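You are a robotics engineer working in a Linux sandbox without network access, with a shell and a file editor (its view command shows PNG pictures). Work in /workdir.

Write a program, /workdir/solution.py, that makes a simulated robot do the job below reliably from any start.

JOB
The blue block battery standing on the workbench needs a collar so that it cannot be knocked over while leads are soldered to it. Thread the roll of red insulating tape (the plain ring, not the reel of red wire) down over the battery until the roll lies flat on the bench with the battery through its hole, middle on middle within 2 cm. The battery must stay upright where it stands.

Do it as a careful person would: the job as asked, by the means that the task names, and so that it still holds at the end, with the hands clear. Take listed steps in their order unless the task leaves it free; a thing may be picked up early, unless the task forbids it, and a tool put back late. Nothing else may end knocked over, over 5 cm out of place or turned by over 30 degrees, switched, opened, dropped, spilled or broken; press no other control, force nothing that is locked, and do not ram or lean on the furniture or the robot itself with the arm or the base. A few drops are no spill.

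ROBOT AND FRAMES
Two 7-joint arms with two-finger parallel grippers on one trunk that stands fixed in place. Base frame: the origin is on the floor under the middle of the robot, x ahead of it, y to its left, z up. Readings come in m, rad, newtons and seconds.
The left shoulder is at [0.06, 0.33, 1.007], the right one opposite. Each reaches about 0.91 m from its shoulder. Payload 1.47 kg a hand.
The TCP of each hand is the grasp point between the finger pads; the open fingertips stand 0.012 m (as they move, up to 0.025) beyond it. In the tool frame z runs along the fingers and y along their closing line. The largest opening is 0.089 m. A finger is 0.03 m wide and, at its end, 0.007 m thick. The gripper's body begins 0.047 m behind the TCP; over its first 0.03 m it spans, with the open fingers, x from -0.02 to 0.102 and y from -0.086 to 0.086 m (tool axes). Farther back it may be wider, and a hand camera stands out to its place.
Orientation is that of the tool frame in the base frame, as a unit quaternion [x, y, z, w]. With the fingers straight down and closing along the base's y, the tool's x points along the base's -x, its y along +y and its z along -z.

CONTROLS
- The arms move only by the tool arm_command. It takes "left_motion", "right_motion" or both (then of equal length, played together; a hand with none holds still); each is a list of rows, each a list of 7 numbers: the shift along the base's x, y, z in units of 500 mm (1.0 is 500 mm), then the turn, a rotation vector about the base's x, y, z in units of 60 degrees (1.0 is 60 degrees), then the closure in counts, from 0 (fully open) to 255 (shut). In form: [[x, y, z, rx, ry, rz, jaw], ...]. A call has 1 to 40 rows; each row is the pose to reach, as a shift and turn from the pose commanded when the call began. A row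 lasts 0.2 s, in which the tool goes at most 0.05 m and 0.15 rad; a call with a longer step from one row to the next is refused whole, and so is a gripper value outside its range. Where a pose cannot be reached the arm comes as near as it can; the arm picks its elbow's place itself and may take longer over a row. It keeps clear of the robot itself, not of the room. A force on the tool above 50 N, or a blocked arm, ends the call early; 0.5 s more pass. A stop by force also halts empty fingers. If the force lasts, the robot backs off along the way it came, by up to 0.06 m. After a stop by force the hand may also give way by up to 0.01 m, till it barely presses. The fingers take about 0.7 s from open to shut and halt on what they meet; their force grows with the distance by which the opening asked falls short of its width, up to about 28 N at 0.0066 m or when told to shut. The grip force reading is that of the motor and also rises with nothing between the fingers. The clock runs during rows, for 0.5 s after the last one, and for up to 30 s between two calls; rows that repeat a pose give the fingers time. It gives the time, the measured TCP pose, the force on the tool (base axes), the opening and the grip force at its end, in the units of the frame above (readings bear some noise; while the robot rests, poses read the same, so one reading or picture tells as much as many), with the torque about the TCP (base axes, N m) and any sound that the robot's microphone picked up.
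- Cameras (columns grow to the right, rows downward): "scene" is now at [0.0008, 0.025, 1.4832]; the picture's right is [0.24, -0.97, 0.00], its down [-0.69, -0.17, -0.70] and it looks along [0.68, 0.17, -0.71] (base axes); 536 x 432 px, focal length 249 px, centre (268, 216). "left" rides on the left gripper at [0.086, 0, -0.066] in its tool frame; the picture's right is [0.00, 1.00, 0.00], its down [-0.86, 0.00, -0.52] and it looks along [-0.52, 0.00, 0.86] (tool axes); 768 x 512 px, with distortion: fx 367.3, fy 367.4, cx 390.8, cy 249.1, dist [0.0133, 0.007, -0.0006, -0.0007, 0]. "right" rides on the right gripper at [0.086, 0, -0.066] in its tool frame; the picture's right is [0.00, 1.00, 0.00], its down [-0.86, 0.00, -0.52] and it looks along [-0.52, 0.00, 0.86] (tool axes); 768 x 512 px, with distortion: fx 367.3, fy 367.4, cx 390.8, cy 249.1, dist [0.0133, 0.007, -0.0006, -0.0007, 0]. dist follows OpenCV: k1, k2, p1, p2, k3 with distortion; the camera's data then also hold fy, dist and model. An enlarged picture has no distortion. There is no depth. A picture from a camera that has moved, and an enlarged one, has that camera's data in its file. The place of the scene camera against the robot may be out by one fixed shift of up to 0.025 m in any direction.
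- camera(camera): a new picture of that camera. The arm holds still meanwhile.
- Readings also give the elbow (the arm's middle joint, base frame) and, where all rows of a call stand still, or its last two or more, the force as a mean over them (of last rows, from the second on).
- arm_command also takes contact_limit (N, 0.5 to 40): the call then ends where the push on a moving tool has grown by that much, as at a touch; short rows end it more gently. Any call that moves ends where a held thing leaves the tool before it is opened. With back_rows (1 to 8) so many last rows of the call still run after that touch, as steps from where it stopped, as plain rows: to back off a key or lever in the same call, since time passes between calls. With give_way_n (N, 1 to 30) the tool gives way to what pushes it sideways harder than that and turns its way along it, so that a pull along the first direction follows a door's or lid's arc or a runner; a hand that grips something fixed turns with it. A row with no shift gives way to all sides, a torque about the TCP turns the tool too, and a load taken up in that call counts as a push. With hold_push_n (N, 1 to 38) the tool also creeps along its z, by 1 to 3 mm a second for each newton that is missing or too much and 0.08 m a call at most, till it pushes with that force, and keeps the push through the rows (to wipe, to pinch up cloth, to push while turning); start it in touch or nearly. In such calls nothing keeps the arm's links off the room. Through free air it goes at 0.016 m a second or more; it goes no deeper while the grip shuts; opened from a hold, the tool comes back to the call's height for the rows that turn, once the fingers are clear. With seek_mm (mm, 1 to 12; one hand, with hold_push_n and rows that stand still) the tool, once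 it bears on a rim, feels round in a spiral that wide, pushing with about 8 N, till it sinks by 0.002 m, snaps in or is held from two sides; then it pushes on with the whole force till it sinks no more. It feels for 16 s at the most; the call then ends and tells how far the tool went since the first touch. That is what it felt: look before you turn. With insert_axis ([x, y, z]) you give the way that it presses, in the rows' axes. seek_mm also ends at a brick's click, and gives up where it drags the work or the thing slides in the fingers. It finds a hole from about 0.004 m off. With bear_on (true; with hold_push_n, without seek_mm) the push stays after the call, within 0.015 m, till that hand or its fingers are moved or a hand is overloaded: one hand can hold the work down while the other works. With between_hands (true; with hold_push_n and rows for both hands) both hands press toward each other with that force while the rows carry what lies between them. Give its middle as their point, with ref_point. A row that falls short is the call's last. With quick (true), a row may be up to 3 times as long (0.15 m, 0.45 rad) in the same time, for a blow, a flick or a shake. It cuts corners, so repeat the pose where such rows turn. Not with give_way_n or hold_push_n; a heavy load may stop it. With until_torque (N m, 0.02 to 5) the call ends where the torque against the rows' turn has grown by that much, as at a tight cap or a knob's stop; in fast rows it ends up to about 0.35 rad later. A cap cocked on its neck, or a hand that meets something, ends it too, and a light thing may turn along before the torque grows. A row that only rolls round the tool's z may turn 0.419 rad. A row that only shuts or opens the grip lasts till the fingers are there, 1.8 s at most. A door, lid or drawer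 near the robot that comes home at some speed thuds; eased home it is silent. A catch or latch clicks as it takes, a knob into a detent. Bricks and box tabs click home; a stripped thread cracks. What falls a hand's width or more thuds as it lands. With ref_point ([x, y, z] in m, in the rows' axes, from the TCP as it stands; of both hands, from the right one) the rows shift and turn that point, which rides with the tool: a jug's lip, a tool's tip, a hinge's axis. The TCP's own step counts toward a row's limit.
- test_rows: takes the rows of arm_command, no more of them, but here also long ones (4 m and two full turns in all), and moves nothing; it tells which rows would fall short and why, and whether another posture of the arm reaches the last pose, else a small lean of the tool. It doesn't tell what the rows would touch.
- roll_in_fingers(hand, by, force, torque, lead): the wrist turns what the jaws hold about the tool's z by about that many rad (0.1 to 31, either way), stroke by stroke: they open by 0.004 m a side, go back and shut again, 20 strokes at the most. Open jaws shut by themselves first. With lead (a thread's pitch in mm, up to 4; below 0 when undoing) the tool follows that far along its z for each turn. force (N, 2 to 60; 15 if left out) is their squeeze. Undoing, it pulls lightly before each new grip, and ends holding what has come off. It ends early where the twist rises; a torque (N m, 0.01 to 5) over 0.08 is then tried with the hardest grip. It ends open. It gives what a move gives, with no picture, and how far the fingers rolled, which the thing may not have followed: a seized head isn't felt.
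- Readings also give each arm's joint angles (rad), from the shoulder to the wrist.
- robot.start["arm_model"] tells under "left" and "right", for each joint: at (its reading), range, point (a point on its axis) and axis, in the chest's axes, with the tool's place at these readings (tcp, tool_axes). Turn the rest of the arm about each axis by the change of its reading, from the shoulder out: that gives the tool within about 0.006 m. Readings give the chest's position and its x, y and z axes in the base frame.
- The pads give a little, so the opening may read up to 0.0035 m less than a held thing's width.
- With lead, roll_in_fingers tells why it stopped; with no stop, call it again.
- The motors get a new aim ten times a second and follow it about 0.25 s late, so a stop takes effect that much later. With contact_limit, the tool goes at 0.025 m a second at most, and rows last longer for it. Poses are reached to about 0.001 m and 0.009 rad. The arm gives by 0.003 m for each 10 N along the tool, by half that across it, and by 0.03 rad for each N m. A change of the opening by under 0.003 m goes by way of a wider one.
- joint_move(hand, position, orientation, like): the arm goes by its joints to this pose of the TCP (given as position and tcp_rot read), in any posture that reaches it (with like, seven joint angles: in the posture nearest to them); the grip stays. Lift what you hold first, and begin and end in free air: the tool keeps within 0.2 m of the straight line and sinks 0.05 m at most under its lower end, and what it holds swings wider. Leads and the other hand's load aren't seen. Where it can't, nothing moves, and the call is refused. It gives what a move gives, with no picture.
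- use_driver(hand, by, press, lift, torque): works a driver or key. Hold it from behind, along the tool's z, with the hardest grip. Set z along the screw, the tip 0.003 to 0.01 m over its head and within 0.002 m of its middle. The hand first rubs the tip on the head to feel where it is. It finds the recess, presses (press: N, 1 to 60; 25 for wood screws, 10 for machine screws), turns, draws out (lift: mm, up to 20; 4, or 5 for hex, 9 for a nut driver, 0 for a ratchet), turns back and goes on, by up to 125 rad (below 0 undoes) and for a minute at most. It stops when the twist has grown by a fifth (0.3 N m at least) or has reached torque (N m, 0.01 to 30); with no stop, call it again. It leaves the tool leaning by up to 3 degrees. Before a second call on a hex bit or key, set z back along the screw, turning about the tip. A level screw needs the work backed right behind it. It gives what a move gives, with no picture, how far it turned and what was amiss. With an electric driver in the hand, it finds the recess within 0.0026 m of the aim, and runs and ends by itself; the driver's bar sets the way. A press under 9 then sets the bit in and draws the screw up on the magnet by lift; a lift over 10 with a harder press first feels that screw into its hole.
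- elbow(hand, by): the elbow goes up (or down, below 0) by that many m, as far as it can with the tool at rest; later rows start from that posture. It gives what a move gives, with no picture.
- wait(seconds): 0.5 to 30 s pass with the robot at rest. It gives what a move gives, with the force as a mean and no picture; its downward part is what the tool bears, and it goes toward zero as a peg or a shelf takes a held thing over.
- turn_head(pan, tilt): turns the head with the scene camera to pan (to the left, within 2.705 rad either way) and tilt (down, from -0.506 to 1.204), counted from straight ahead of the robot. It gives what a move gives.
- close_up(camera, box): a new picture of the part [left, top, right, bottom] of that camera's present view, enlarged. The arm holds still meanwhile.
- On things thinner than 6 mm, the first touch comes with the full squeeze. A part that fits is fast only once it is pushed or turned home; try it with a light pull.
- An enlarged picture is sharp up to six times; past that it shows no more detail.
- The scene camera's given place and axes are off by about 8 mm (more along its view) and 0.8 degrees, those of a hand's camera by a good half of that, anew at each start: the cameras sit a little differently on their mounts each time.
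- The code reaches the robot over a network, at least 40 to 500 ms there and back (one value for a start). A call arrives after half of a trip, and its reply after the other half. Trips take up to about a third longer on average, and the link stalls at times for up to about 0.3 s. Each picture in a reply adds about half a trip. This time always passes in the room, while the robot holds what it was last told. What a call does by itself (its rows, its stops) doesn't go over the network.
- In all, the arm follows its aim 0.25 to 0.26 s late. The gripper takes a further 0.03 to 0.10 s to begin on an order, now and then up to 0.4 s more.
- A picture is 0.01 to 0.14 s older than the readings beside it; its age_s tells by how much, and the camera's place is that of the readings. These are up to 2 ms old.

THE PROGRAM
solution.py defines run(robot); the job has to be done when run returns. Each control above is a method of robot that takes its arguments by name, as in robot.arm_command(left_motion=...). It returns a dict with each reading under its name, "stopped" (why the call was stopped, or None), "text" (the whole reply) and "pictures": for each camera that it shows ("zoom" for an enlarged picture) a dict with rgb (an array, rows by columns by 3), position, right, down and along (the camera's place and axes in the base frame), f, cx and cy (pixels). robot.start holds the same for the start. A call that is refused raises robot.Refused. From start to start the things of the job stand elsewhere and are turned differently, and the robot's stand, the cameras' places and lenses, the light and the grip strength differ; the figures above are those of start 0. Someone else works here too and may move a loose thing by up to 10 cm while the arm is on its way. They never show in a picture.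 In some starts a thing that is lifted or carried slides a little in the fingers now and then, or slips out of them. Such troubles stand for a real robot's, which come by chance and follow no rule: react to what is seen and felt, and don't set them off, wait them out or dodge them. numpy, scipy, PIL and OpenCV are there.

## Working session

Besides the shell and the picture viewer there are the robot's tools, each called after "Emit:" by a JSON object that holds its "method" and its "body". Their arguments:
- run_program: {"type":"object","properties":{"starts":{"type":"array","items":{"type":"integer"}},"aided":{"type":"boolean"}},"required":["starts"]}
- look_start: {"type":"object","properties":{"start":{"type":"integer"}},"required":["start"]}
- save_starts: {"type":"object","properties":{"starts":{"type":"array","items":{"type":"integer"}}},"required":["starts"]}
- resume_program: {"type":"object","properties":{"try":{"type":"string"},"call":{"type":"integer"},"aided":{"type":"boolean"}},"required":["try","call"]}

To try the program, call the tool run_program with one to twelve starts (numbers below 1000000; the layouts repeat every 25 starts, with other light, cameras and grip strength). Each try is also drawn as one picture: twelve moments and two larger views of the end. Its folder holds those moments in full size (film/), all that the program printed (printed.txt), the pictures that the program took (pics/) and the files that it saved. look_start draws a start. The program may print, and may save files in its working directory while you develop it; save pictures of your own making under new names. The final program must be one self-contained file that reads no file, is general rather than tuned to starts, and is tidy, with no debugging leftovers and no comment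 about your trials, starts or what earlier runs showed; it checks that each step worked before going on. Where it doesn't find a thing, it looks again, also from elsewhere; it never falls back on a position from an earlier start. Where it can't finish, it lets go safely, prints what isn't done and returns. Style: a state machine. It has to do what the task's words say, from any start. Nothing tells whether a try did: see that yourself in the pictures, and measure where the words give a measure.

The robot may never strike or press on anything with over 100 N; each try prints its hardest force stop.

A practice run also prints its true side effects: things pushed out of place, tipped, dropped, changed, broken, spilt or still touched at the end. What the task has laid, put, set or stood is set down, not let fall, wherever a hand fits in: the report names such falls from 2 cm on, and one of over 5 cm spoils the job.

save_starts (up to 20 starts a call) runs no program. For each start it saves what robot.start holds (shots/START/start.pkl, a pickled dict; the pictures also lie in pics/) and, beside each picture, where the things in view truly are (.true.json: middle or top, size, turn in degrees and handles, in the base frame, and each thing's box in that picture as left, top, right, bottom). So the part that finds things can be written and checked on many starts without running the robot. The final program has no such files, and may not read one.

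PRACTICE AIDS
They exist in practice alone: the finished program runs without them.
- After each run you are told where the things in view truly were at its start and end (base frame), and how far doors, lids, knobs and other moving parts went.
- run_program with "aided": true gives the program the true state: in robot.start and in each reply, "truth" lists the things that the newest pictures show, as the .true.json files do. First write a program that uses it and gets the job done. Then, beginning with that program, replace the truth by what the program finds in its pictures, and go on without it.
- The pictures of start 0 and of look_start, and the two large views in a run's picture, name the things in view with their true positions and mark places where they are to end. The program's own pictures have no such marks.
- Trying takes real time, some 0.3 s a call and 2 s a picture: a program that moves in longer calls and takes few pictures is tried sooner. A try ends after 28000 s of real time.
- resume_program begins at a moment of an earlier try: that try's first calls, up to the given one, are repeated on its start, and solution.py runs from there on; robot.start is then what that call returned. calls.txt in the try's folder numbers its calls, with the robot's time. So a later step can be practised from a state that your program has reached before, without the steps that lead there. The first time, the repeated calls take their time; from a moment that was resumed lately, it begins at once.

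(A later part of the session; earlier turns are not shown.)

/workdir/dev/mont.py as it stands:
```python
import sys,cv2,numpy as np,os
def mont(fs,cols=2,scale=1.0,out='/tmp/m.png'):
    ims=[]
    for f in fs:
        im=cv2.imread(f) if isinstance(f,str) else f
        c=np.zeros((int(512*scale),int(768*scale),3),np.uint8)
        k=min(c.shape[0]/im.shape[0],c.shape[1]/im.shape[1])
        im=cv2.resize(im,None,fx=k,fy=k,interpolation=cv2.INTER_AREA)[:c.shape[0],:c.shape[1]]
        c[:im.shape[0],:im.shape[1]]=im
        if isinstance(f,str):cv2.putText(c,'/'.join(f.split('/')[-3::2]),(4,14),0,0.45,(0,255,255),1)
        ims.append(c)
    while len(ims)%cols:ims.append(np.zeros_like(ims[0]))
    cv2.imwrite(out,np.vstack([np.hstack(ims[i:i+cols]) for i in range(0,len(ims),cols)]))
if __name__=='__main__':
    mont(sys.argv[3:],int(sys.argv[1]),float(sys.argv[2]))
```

Emit:
{"method": "run_program", "body": {"starts": [0,2,3,5,7,10,11,25]}}

```text
start 0: the program ran to its end; ended at 140 s after 113 calls; force stops 0; side effects: tape tipped; picture: runs/013_start0/film.png
truly, at the start (base frame, m): insulating tape middle [0.76, -0.125, 0.809], turned 166.0 degrees; white workbench top top [1.16, -0.155, 0.8], turned -45.0 degrees; block battery middle [0.771, -0.027, 0.824], turned 0.0 degrees; black spare board middle [0.559, 0.212, 0.804], turned -71.0 degrees
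truly, at the end (base frame, m): 
truly, parts that move: heat dial turns from -125 (shut) to 125 (open) degrees: -125 at the start, -125 to -125 on the way, -125 at the end; soldering station switch turns from -10 (shut) to 10 (open) degrees: -10 at the start, -10 to -10 on the way, -10 at the end
  trouble: the roll slipped out of the fingers
  DROP at 0.004
  trouble: test drop
  0.2 mm off
  middles 0.9 mm apart, the roll -1.1 mm over the bench
Done: the roll of tape lies flat on the bench round the upright battery.

start 2: the program ran to its end; ended at 111 s after 79 calls; force stops 0; side effects: tape tipped; picture: runs/013_start2/film.png
truly, at the start (base frame, m): insulating tape middle [0.602, 0.111, 0.809], turned -91.0 degrees; white workbench top top [1.089, -0.155, 0.8], turned -45.0 degrees; block battery middle [0.72, 0.149, 0.824], turned 0.0 degrees; touch display middle [0.537, 0.526, 0.808], turned 32.0 degrees; black spare board middle [0.488, 0.212, 0.804], turned -71.0 degrees; touch lead micro plug middle [0.603, 0.464, 0.807], turned 32.0 degrees; large video plug middle [0.625, 0.465, 0.806], turned 32.0 degrees; stub aerial middle [0.647, 0.269, 0.804], turned 59.0 degrees; touch lead middle [0.609, 0.519, 0.805]; usb extender middle [0.657, 0.306, 0.804], turned 28.0 degrees; cable label middle [0.451, 0.63, 0.807], turned 26.0 degrees; usb card reader middle [0.546, 0.636, 0.819], turned 47.0 degrees; drive lead middle [0.624, 0.581, 0.803]; touch lead usb plug middle [0.547, 0.635, 0.81], turned 47.0 degrees; small video plug middle [0.474, 0.658, 0.811], turned -43.0 degrees; drive lead usb plug middle [0.56, 0.647, 0.81], turned 47.0 degrees
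truly, at the end (base frame, m): insulating tape middle [0.721, 0.15, 0.809], turned -36.0 degrees; white workbench top top [1.089, -0.155, 0.8], turned -45.0 degrees; block battery middle [0.72, 0.149, 0.824], turned 0.0 degrees; touch display middle [0.537, 0.526, 0.808], turned 32.0 degrees; large video plug middle [0.625, 0.465, 0.806], turned 32.0 degrees; black spare board middle [0.488, 0.212, 0.804], turned -71.0 degrees; stub aerial middle [0.647, 0.269, 0.804], turned 59.0 degrees; usb extender middle [0.657, 0.306, 0.804], turned 28.0 degrees; black mini computer middle [0.515, 0.687, 0.814], turned 47.0 degrees
truly, parts that move: soldering station switch turns from -10 (shut) to 10 (open) degrees: -10 at the start, -10 to -10 on the way, -10 at the end; heat dial turns from -125 (shut) to 125 (open) degrees: -125 at the start, -125 to -125 on the way, -125 at the end
  DROP at 0.02
  trouble: test drop
  0.3 mm off
  middles 1.1 mm apart, the roll 0.0 mm over the bench
Done: the roll of tape lies flat on the bench round the upright battery.

start 3: the program ran to its end; ended at 306 s after 240 calls; force stops 0; side effects: tape tipped; insulating tape was let fall 3 cm into its place; picture: runs/013_start3/film.png
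truly, at the start (base frame, m): insulating tape middle [0.58, 0.082, 0.809], turned -161.0 degrees; white workbench top top [1.124, -0.12, 0.8], turned -45.0 degrees; block battery middle [0.695, 0.158, 0.824], turned 0.0 degrees; black spare board middle [0.523, 0.248, 0.804], turned -71.0 degrees; stub aerial middle [0.682, 0.304, 0.804], turned 59.0 degrees; usb extender middle [0.692, 0.342, 0.804], turned 28.0 degrees; touch lead micro plug middle [0.639, 0.499, 0.807], turned 32.0 degrees; large video plug middle [0.66, 0.501, 0.806], turned 32.0 degrees; touch display middle [0.572, 0.562, 0.808], turned 32.0 degrees; touch lead middle [0.644, 0.555, 0.805]; video lead middle [0.68, 0.525, 0.747]; drive lead middle [0.659, 0.617, 0.803]; usb card reader middle [0.581, 0.671, 0.819], turned 47.0 degrees; cable label middle [0.487, 0.665, 0.807], turned 26.0 degrees; blue memory stick middle [0.815, 0.28, 0.804], turned 105.0 degrees; touch lead usb plug middle [0.582, 0.671, 0.81], turned 47.0 degrees
truly, at the end (base frame, m): insulating tape middle [0.664, 0.136, 0.829], turned -163.0 degrees; white workbench top top [1.124, -0.12, 0.8], turned -45.0 degrees; block battery middle [0.696, 0.159, 0.824], turned 0.0 degrees; black spare board middle [0.523, 0.248, 0.804], turned -71.0 degrees; stub aerial middle [0.682, 0.304, 0.804], turned 59.0 degrees; usb extender middle [0.692, 0.342, 0.804], turned 28.0 degrees; blue memory stick middle [0.815, 0.28, 0.804], turned 105.0 degrees; soldering station switch middle [0.881, 0.087, 0.827], turned to -10.0 degrees (shut -10.0, open 10.0); heat dial middle [0.905, 0.057, 0.83], turned to -125.0 degrees (shut -125.0, open 125.0); soldering station middle [0.955, 0.106, 0.846], turned -45.0 degrees; soldering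 iron cord middle [0.865, -0.047, 0.808]; large video plug middle [0.66, 0.501, 0.806], turned 32.0 degrees; soldering iron middle [1.015, -0.024, 0.838], turned 135.0 degrees; video lead middle [0.68, 0.525, 0.747]; touch lead middle [0.644, 0.555, 0.805]; iron stand middle [1.022, -0.017, 0.827], turned -45.0 degrees
truly, parts that move: soldering station switch turns from -10 (shut) to 10 (open) degrees: -10 at the start, -10 to -10 on the way, -10 at the end; heat dial turns from -125 (shut) to 125 (open) degrees: -125 at the start, -125 to -125 on the way, -125 at the end; bottom left small parts cabinet drawer slides from 0 (shut) to 125 (open) mm: 0 at the start, 0 to 0 on the way, 0 at the end
  trouble: the roll is no longer where it lay
  DROP at 0.04
  trouble: test drop
  trouble: the roll is no longer where it lay
  trouble: the roll is no longer where it lay
  trouble: the roll is no longer where it lay
Not done: the roll of tape doesn't lie round the battery; it went wrong too often.

start 5: the program ran to its end; ended at 108 s after 78 calls; force stops 0; side effects: tape tipped; picture: runs/013_start5/film.png
truly, at the start (base frame, m): insulating tape middle [0.537, -0.126, 0.809], turned -68.0 degrees; white workbench top top [1.089, -0.155, 0.8], turned -45.0 degrees; block battery middle [0.737, 0.041, 0.824], turned 0.0 degrees; black spare board middle [0.488, 0.212, 0.804], turned -71.0 degrees; stub aerial middle [0.647, 0.269, 0.804], turned 59.0 degrees; usb extender middle [0.657, 0.306, 0.804], turned 28.0 degrees; blue memory stick middle [0.78, 0.245, 0.804], turned 105.0 degrees; touch lead micro plug middle [0.603, 0.464, 0.807], turned 32.0 degrees; soldering station switch middle [0.846, 0.051, 0.827], turned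 to -10.0 degrees (shut -10.0, open 10.0); large video plug middle [0.625, 0.465, 0.806], turned 32.0 degrees
truly, at the end (base frame, m): insulating tape middle [0.745, 0.039, 0.809], turned -49.0 degrees; white workbench top top [1.089, -0.155, 0.8], turned -45.0 degrees; block battery middle [0.745, 0.038, 0.824], turned -6.0 degrees; touch display middle [0.537, 0.526, 0.808], turned 32.0 degrees; large video plug middle [0.625, 0.465, 0.806], turned 32.0 degrees; black spare board middle [0.488, 0.212, 0.804], turned -71.0 degrees; gps usb plug middle [0.388, 0.659, 0.804], turned 154.0 degrees; drive lead middle [0.624, 0.581, 0.803]; stub aerial middle [0.647, 0.269, 0.804], turned 59.0 degrees; usb extender middle [0.657, 0.306, 0.804], turned 28.0 degrees; black mini computer middle [0.515, 0.687, 0.814], turned 47.0 degrees
truly, parts that move: soldering station switch turns from -10 (shut) to 10 (open) degrees: -10 at the start, -10 to -10 on the way, -10 at the end; heat dial turns from -125 (shut) to 125 (open) degrees: -125 at the start, -125 to -125 on the way, -125 at the end
  DROP at 0.02
  trouble: test drop
  0.6 mm off
  middles 0.5 mm apart, the roll 0.3 mm over the bench
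Done: the roll of tape lies flat on the bench round the upright battery.

start 7: the program ran to its end; ended at 127 s after 105 calls; force stops 0; side effects: tape was dropped, not set down; insulating tape was let fall 5 cm into its place; picture: runs/013_start7/film.png
truly, at the start (base frame, m): insulating tape middle [0.824, -0.026, 0.809], turned -154.0 degrees; white workbench top top [1.16, -0.226, 0.8], turned -45.0 degrees; block battery middle [0.675, 0.06, 0.824], turned 0.0 degrees; black spare board middle [0.559, 0.142, 0.804], turned -71.0 degrees
truly, at the end (base frame, m): insulating tape middle [0.675, 0.06, 0.809], turned -129.0 degrees; white workbench top top [1.16, -0.226, 0.8], turned -45.0 degrees; block battery middle [0.675, 0.06, 0.824], turned 0.0 degrees; touch display middle [0.608, 0.456, 0.808], turned 32.0 degrees; gps usb plug middle [0.459, 0.588, 0.804], turned 154.0 degrees; black mini computer middle [0.586, 0.617, 0.814], turned 47.0 degrees; tied gps cable middle [0.444, 0.68, 0.808], turned -35.0 degrees; blue terminal board middle [0.491, 0.699, 0.806], turned 42.0 degrees; gps receiver middle [0.35, 0.711, 0.808], turned 44.0 degrees
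truly, parts that move: soldering station switch turns from -10 (shut) to 10 (open) degrees: -10 at the start, -10 to -10 on the way, -10 at the end; heat dial turns from -125 (shut) to 125 (open) degrees: -125 at the start, -125 to -125 on the way, -125 at the end
  trouble: the roll is no longer where it lay
  DROP at 0.048
  trouble: test drop
  0.6 mm off
  middles 0.7 mm apart, the roll -1.4 mm over the bench
Done: the roll of tape lies flat on the bench round the upright battery.

start 10: the program ran to its end; ended at 86 s after 55 calls; force stops 0; side effects: tape was dropped, not set down; insulating tape was let fall 6 cm into its place; picture: runs/013_start10/film.png
truly, at the start (base frame, m): insulating tape middle [0.749, -0.051, 0.809], turned -95.0 degrees; white workbench top top [1.124, -0.19, 0.8], turned -45.0 degrees; block battery middle [0.755, 0.085, 0.824], turned 0.0 degrees; black spare board middle [0.523, 0.177, 0.804], turned -71.0 degrees
truly, at the end (base frame, m): insulating tape middle [0.753, 0.085, 0.809], turned -83.0 degrees; white workbench top top [1.124, -0.19, 0.8], turned -45.0 degrees; block battery middle [0.755, 0.085, 0.824], turned -1.0 degrees; touch display middle [0.572, 0.491, 0.808], turned 32.0 degrees; gps usb plug middle [0.423, 0.624, 0.804], turned 154.0 degrees; large video plug middle [0.66, 0.43, 0.806], turned 32.0 degrees; black mini computer middle [0.551, 0.652, 0.814], turned 47.0 degrees; drive lead middle [0.659, 0.546, 0.803]; black spare board middle [0.523, 0.177, 0.804], turned -71.0 degrees; tied gps cable middle [0.409, 0.716, 0.808], turned -35.0 degrees
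truly, parts that move: soldering station switch turns from -10 (shut) to 10 (open) degrees: -10 at the start, -10 to -10 on the way, -10 at the end; heat dial turns from -125 (shut) to 125 (open) degrees: -125 at the start, -125 to -125 on the way, -125 at the end; bottom left small parts cabinet drawer slides from 0 (shut) to 125 (open) mm: 0 at the start, 0 to 0 on the way, 0 at the end
  DROP at 0.0
  trouble: test drop
  middles 1.8 mm apart, the roll -0.1 mm over the bench
Done: the roll of tape lies flat on the bench round the upright battery.

start 11: the program ran to its end; ended at 105 s after 80 calls; force stops 0; side effects: tape tipped; picture: runs/013_start11/film.png
truly, at the start (base frame, m): insulating tape middle [0.65, 0.0, 0.809], turned -78.0 degrees; white workbench top top [1.16, -0.155, 0.8], turned -45.0 degrees; block battery middle [0.61, 0.135, 0.824], turned 0.0 degrees; black spare board middle [0.559, 0.212, 0.804], turned -71.0 degrees; stub aerial middle [0.717, 0.269, 0.804], turned 59.0 degrees; touch display middle [0.608, 0.526, 0.808], turned 32.0 degrees; touch lead micro plug middle [0.674, 0.464, 0.807], turned 32.0 degrees; usb extender middle [0.728, 0.306, 0.804], turned 28.0 degrees; large video plug middle [0.695, 0.466, 0.806], turned 32.0 degrees; touch lead middle [0.68, 0.519, 0.805]; cable label middle [0.522, 0.63, 0.807], turned 26.0 degrees; small video plug middle [0.544, 0.658, 0.811], turned -43.0 degrees; usb card reader middle [0.617, 0.636, 0.819], turned 47.0 degrees; touch lead usb plug middle [0.618, 0.635, 0.81], turned 47.0 degrees; computer power plug middle [0.533, 0.668, 0.811], turned -43.0 degrees; video lead middle [0.716, 0.49, 0.747]
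truly, at the end (base frame, m): insulating tape middle [0.617, 0.138, 0.809], turned 171.0 degrees; white workbench top top [1.16, -0.155, 0.8], turned -45.0 degrees; block battery middle [0.617, 0.138, 0.824], turned 6.0 degrees; touch display middle [0.608, 0.526, 0.808], turned 32.0 degrees; gps usb plug middle [0.459, 0.659, 0.804], turned 154.0 degrees; touch lead micro plug middle [0.674, 0.464, 0.807], turned 32.0 degrees; black spare board middle [0.559, 0.212, 0.804], turned -71.0 degrees; usb card reader middle [0.617, 0.636, 0.819], turned 47.0 degrees; large video plug middle [0.695, 0.466, 0.806], turned 32.0 degrees; touch lead middle [0.68, 0.519, 0.805]; touch lead usb plug middle [0.618, 0.635, 0.81], turned 47.0 degrees; drive lead usb plug middle [0.631, 0.647, 0.81], turned 47.0 degrees; black mini computer middle [0.586, 0.687, 0.814], turned 47.0 degrees
truly, parts that move: soldering station switch turns from -10 (shut) to 10 (open) degrees: -10 at the start, -10 to -10 on the way, -10 at the end; heat dial turns from -125 (shut) to 125 (open) degrees: -125 at the start, -125 to -125 on the way, -125 at the end
  DROP at 0.004
  trouble: test drop
  0.3 mm off
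  middles 0.8 mm apart, the roll 0.2 mm over the bench
Done: the roll of tape lies flat on the bench round the upright battery.

start 25: the program ran to its end; ended at 98 s after 80 calls; force stops 0; side effects: tape tipped; picture: runs/013_start25/film.png
truly, at the start (base frame, m): insulating tape middle [0.76, -0.125, 0.809], turned 166.0 degrees; white workbench top top [1.16, -0.155, 0.8], turned -45.0 degrees; block battery middle [0.771, -0.027, 0.824], turned 0.0 degrees; black spare board middle [0.559, 0.212, 0.804], turned -71.0 degrees
truly, at the end (base frame, m): insulating tape middle [0.775, -0.028, 0.809], turned -49.0 degrees; white workbench top top [1.16, -0.155, 0.8], turned -45.0 degrees; block battery middle [0.775, -0.027, 0.824], turned -3.0 degrees; touch display middle [0.608, 0.526, 0.808], turned 32.0 degrees; gps usb plug middle [0.459, 0.659, 0.804], turned 154.0 degrees; black spare board middle [0.559, 0.212, 0.804], turned -71.0 degrees; large video plug middle [0.695, 0.466, 0.806], turned 32.0 degrees; black mini computer middle [0.586, 0.687, 0.814], turned 47.0 degrees
truly, parts that move: heat dial turns from -125 (shut) to 125 (open) degrees: -125 at the start, -125 to -125 on the way, -125 at the end; soldering station switch turns from -10 (shut) to 10 (open) degrees: -10 at the start, -10 to -10 on the way, -10 at the end
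  DROP at 0.004
  trouble: test drop
  0.4 mm off
  middles 0.5 mm apart, the roll -0.2 mm over the bench
Done: the roll of tape lies flat on the bench round the upright battery.
```

```bash
cd /workdir && grep -E "^#" runs/013_start3/log.txt | tr '\n' '|' | cut -c1-2500; F=($(ls runs/013_start3/pics/*.png)); echo ${#F[@]}; python3 dev/mont.py 4 0.45 ${F[@]:26:16}
```

```text
# survey|# inspect_battery|# inspect_roll|# plan|#   pick: right hand, heading 38, tilt 45 degrees, 69 mm of room|#   thread: right hand, heading 38, tilt 45 degrees, 91 mm of room|# approach|#   trouble: the roll is no longer where it lay|# recover|# survey|# inspect_battery|# inspect_roll|# plan|#   pick: right hand, heading 36, tilt 45 degrees, 18 mm of room|#   thread: right hand, heading 38, tilt 45 degrees, 101 mm of room|# approach|# grip|#   in hand [-17.9, 0.2, 22.8] lean 45.7 side -0.0|# carry|#   in hand [-18.1, 0.2, 22.7] lean 45.6 side 0.1|# align|#   DROP at 0.04|#   trouble: test drop|# recover|# survey|# inspect_battery|# inspect_roll|# survey|# inspect_battery|# survey|# inspect_battery|# inspect_roll|# plan|#   pick: right hand, heading 38, tilt 45 degrees, 26 mm of room|#   thread: right hand, heading 37, tilt 45 degrees, 42 mm of room|# approach|#   trouble: the roll is no longer where it lay|# recover|# survey|# inspect_battery|# inspect_roll|# survey|# inspect_battery|# survey|# inspect_battery|# inspect_roll|# plan|#   pick: right hand, heading 38, tilt 45 degrees, 26 mm of room|#   thread: right hand, heading 38, tilt 45 degrees, 42 mm of room|# approach|#   trouble: the roll is no longer where it lay|# recover|# survey|# inspect_battery|# inspect_roll|# survey|# inspect_battery|# survey|# inspect_battery|# inspect_roll|# plan|#   pick: right hand, heading 38, tilt 45 degrees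, 26 mm of room|#   thread: right hand, heading 37, tilt 45 degrees, 42 mm of room|# approach|#   trouble: the roll is no longer where it lay|# recover|# survey|# inspect_battery|# inspect_roll|# survey|# recover|# Not done: the roll of tape doesn't lie round the battery; it went wrong too often.|# shifts [([0.1, -0.3, 3.4], 0.42), ([-2.0, 4.4, -0.1], 0.48)] level 0.799574561997904|
102
```

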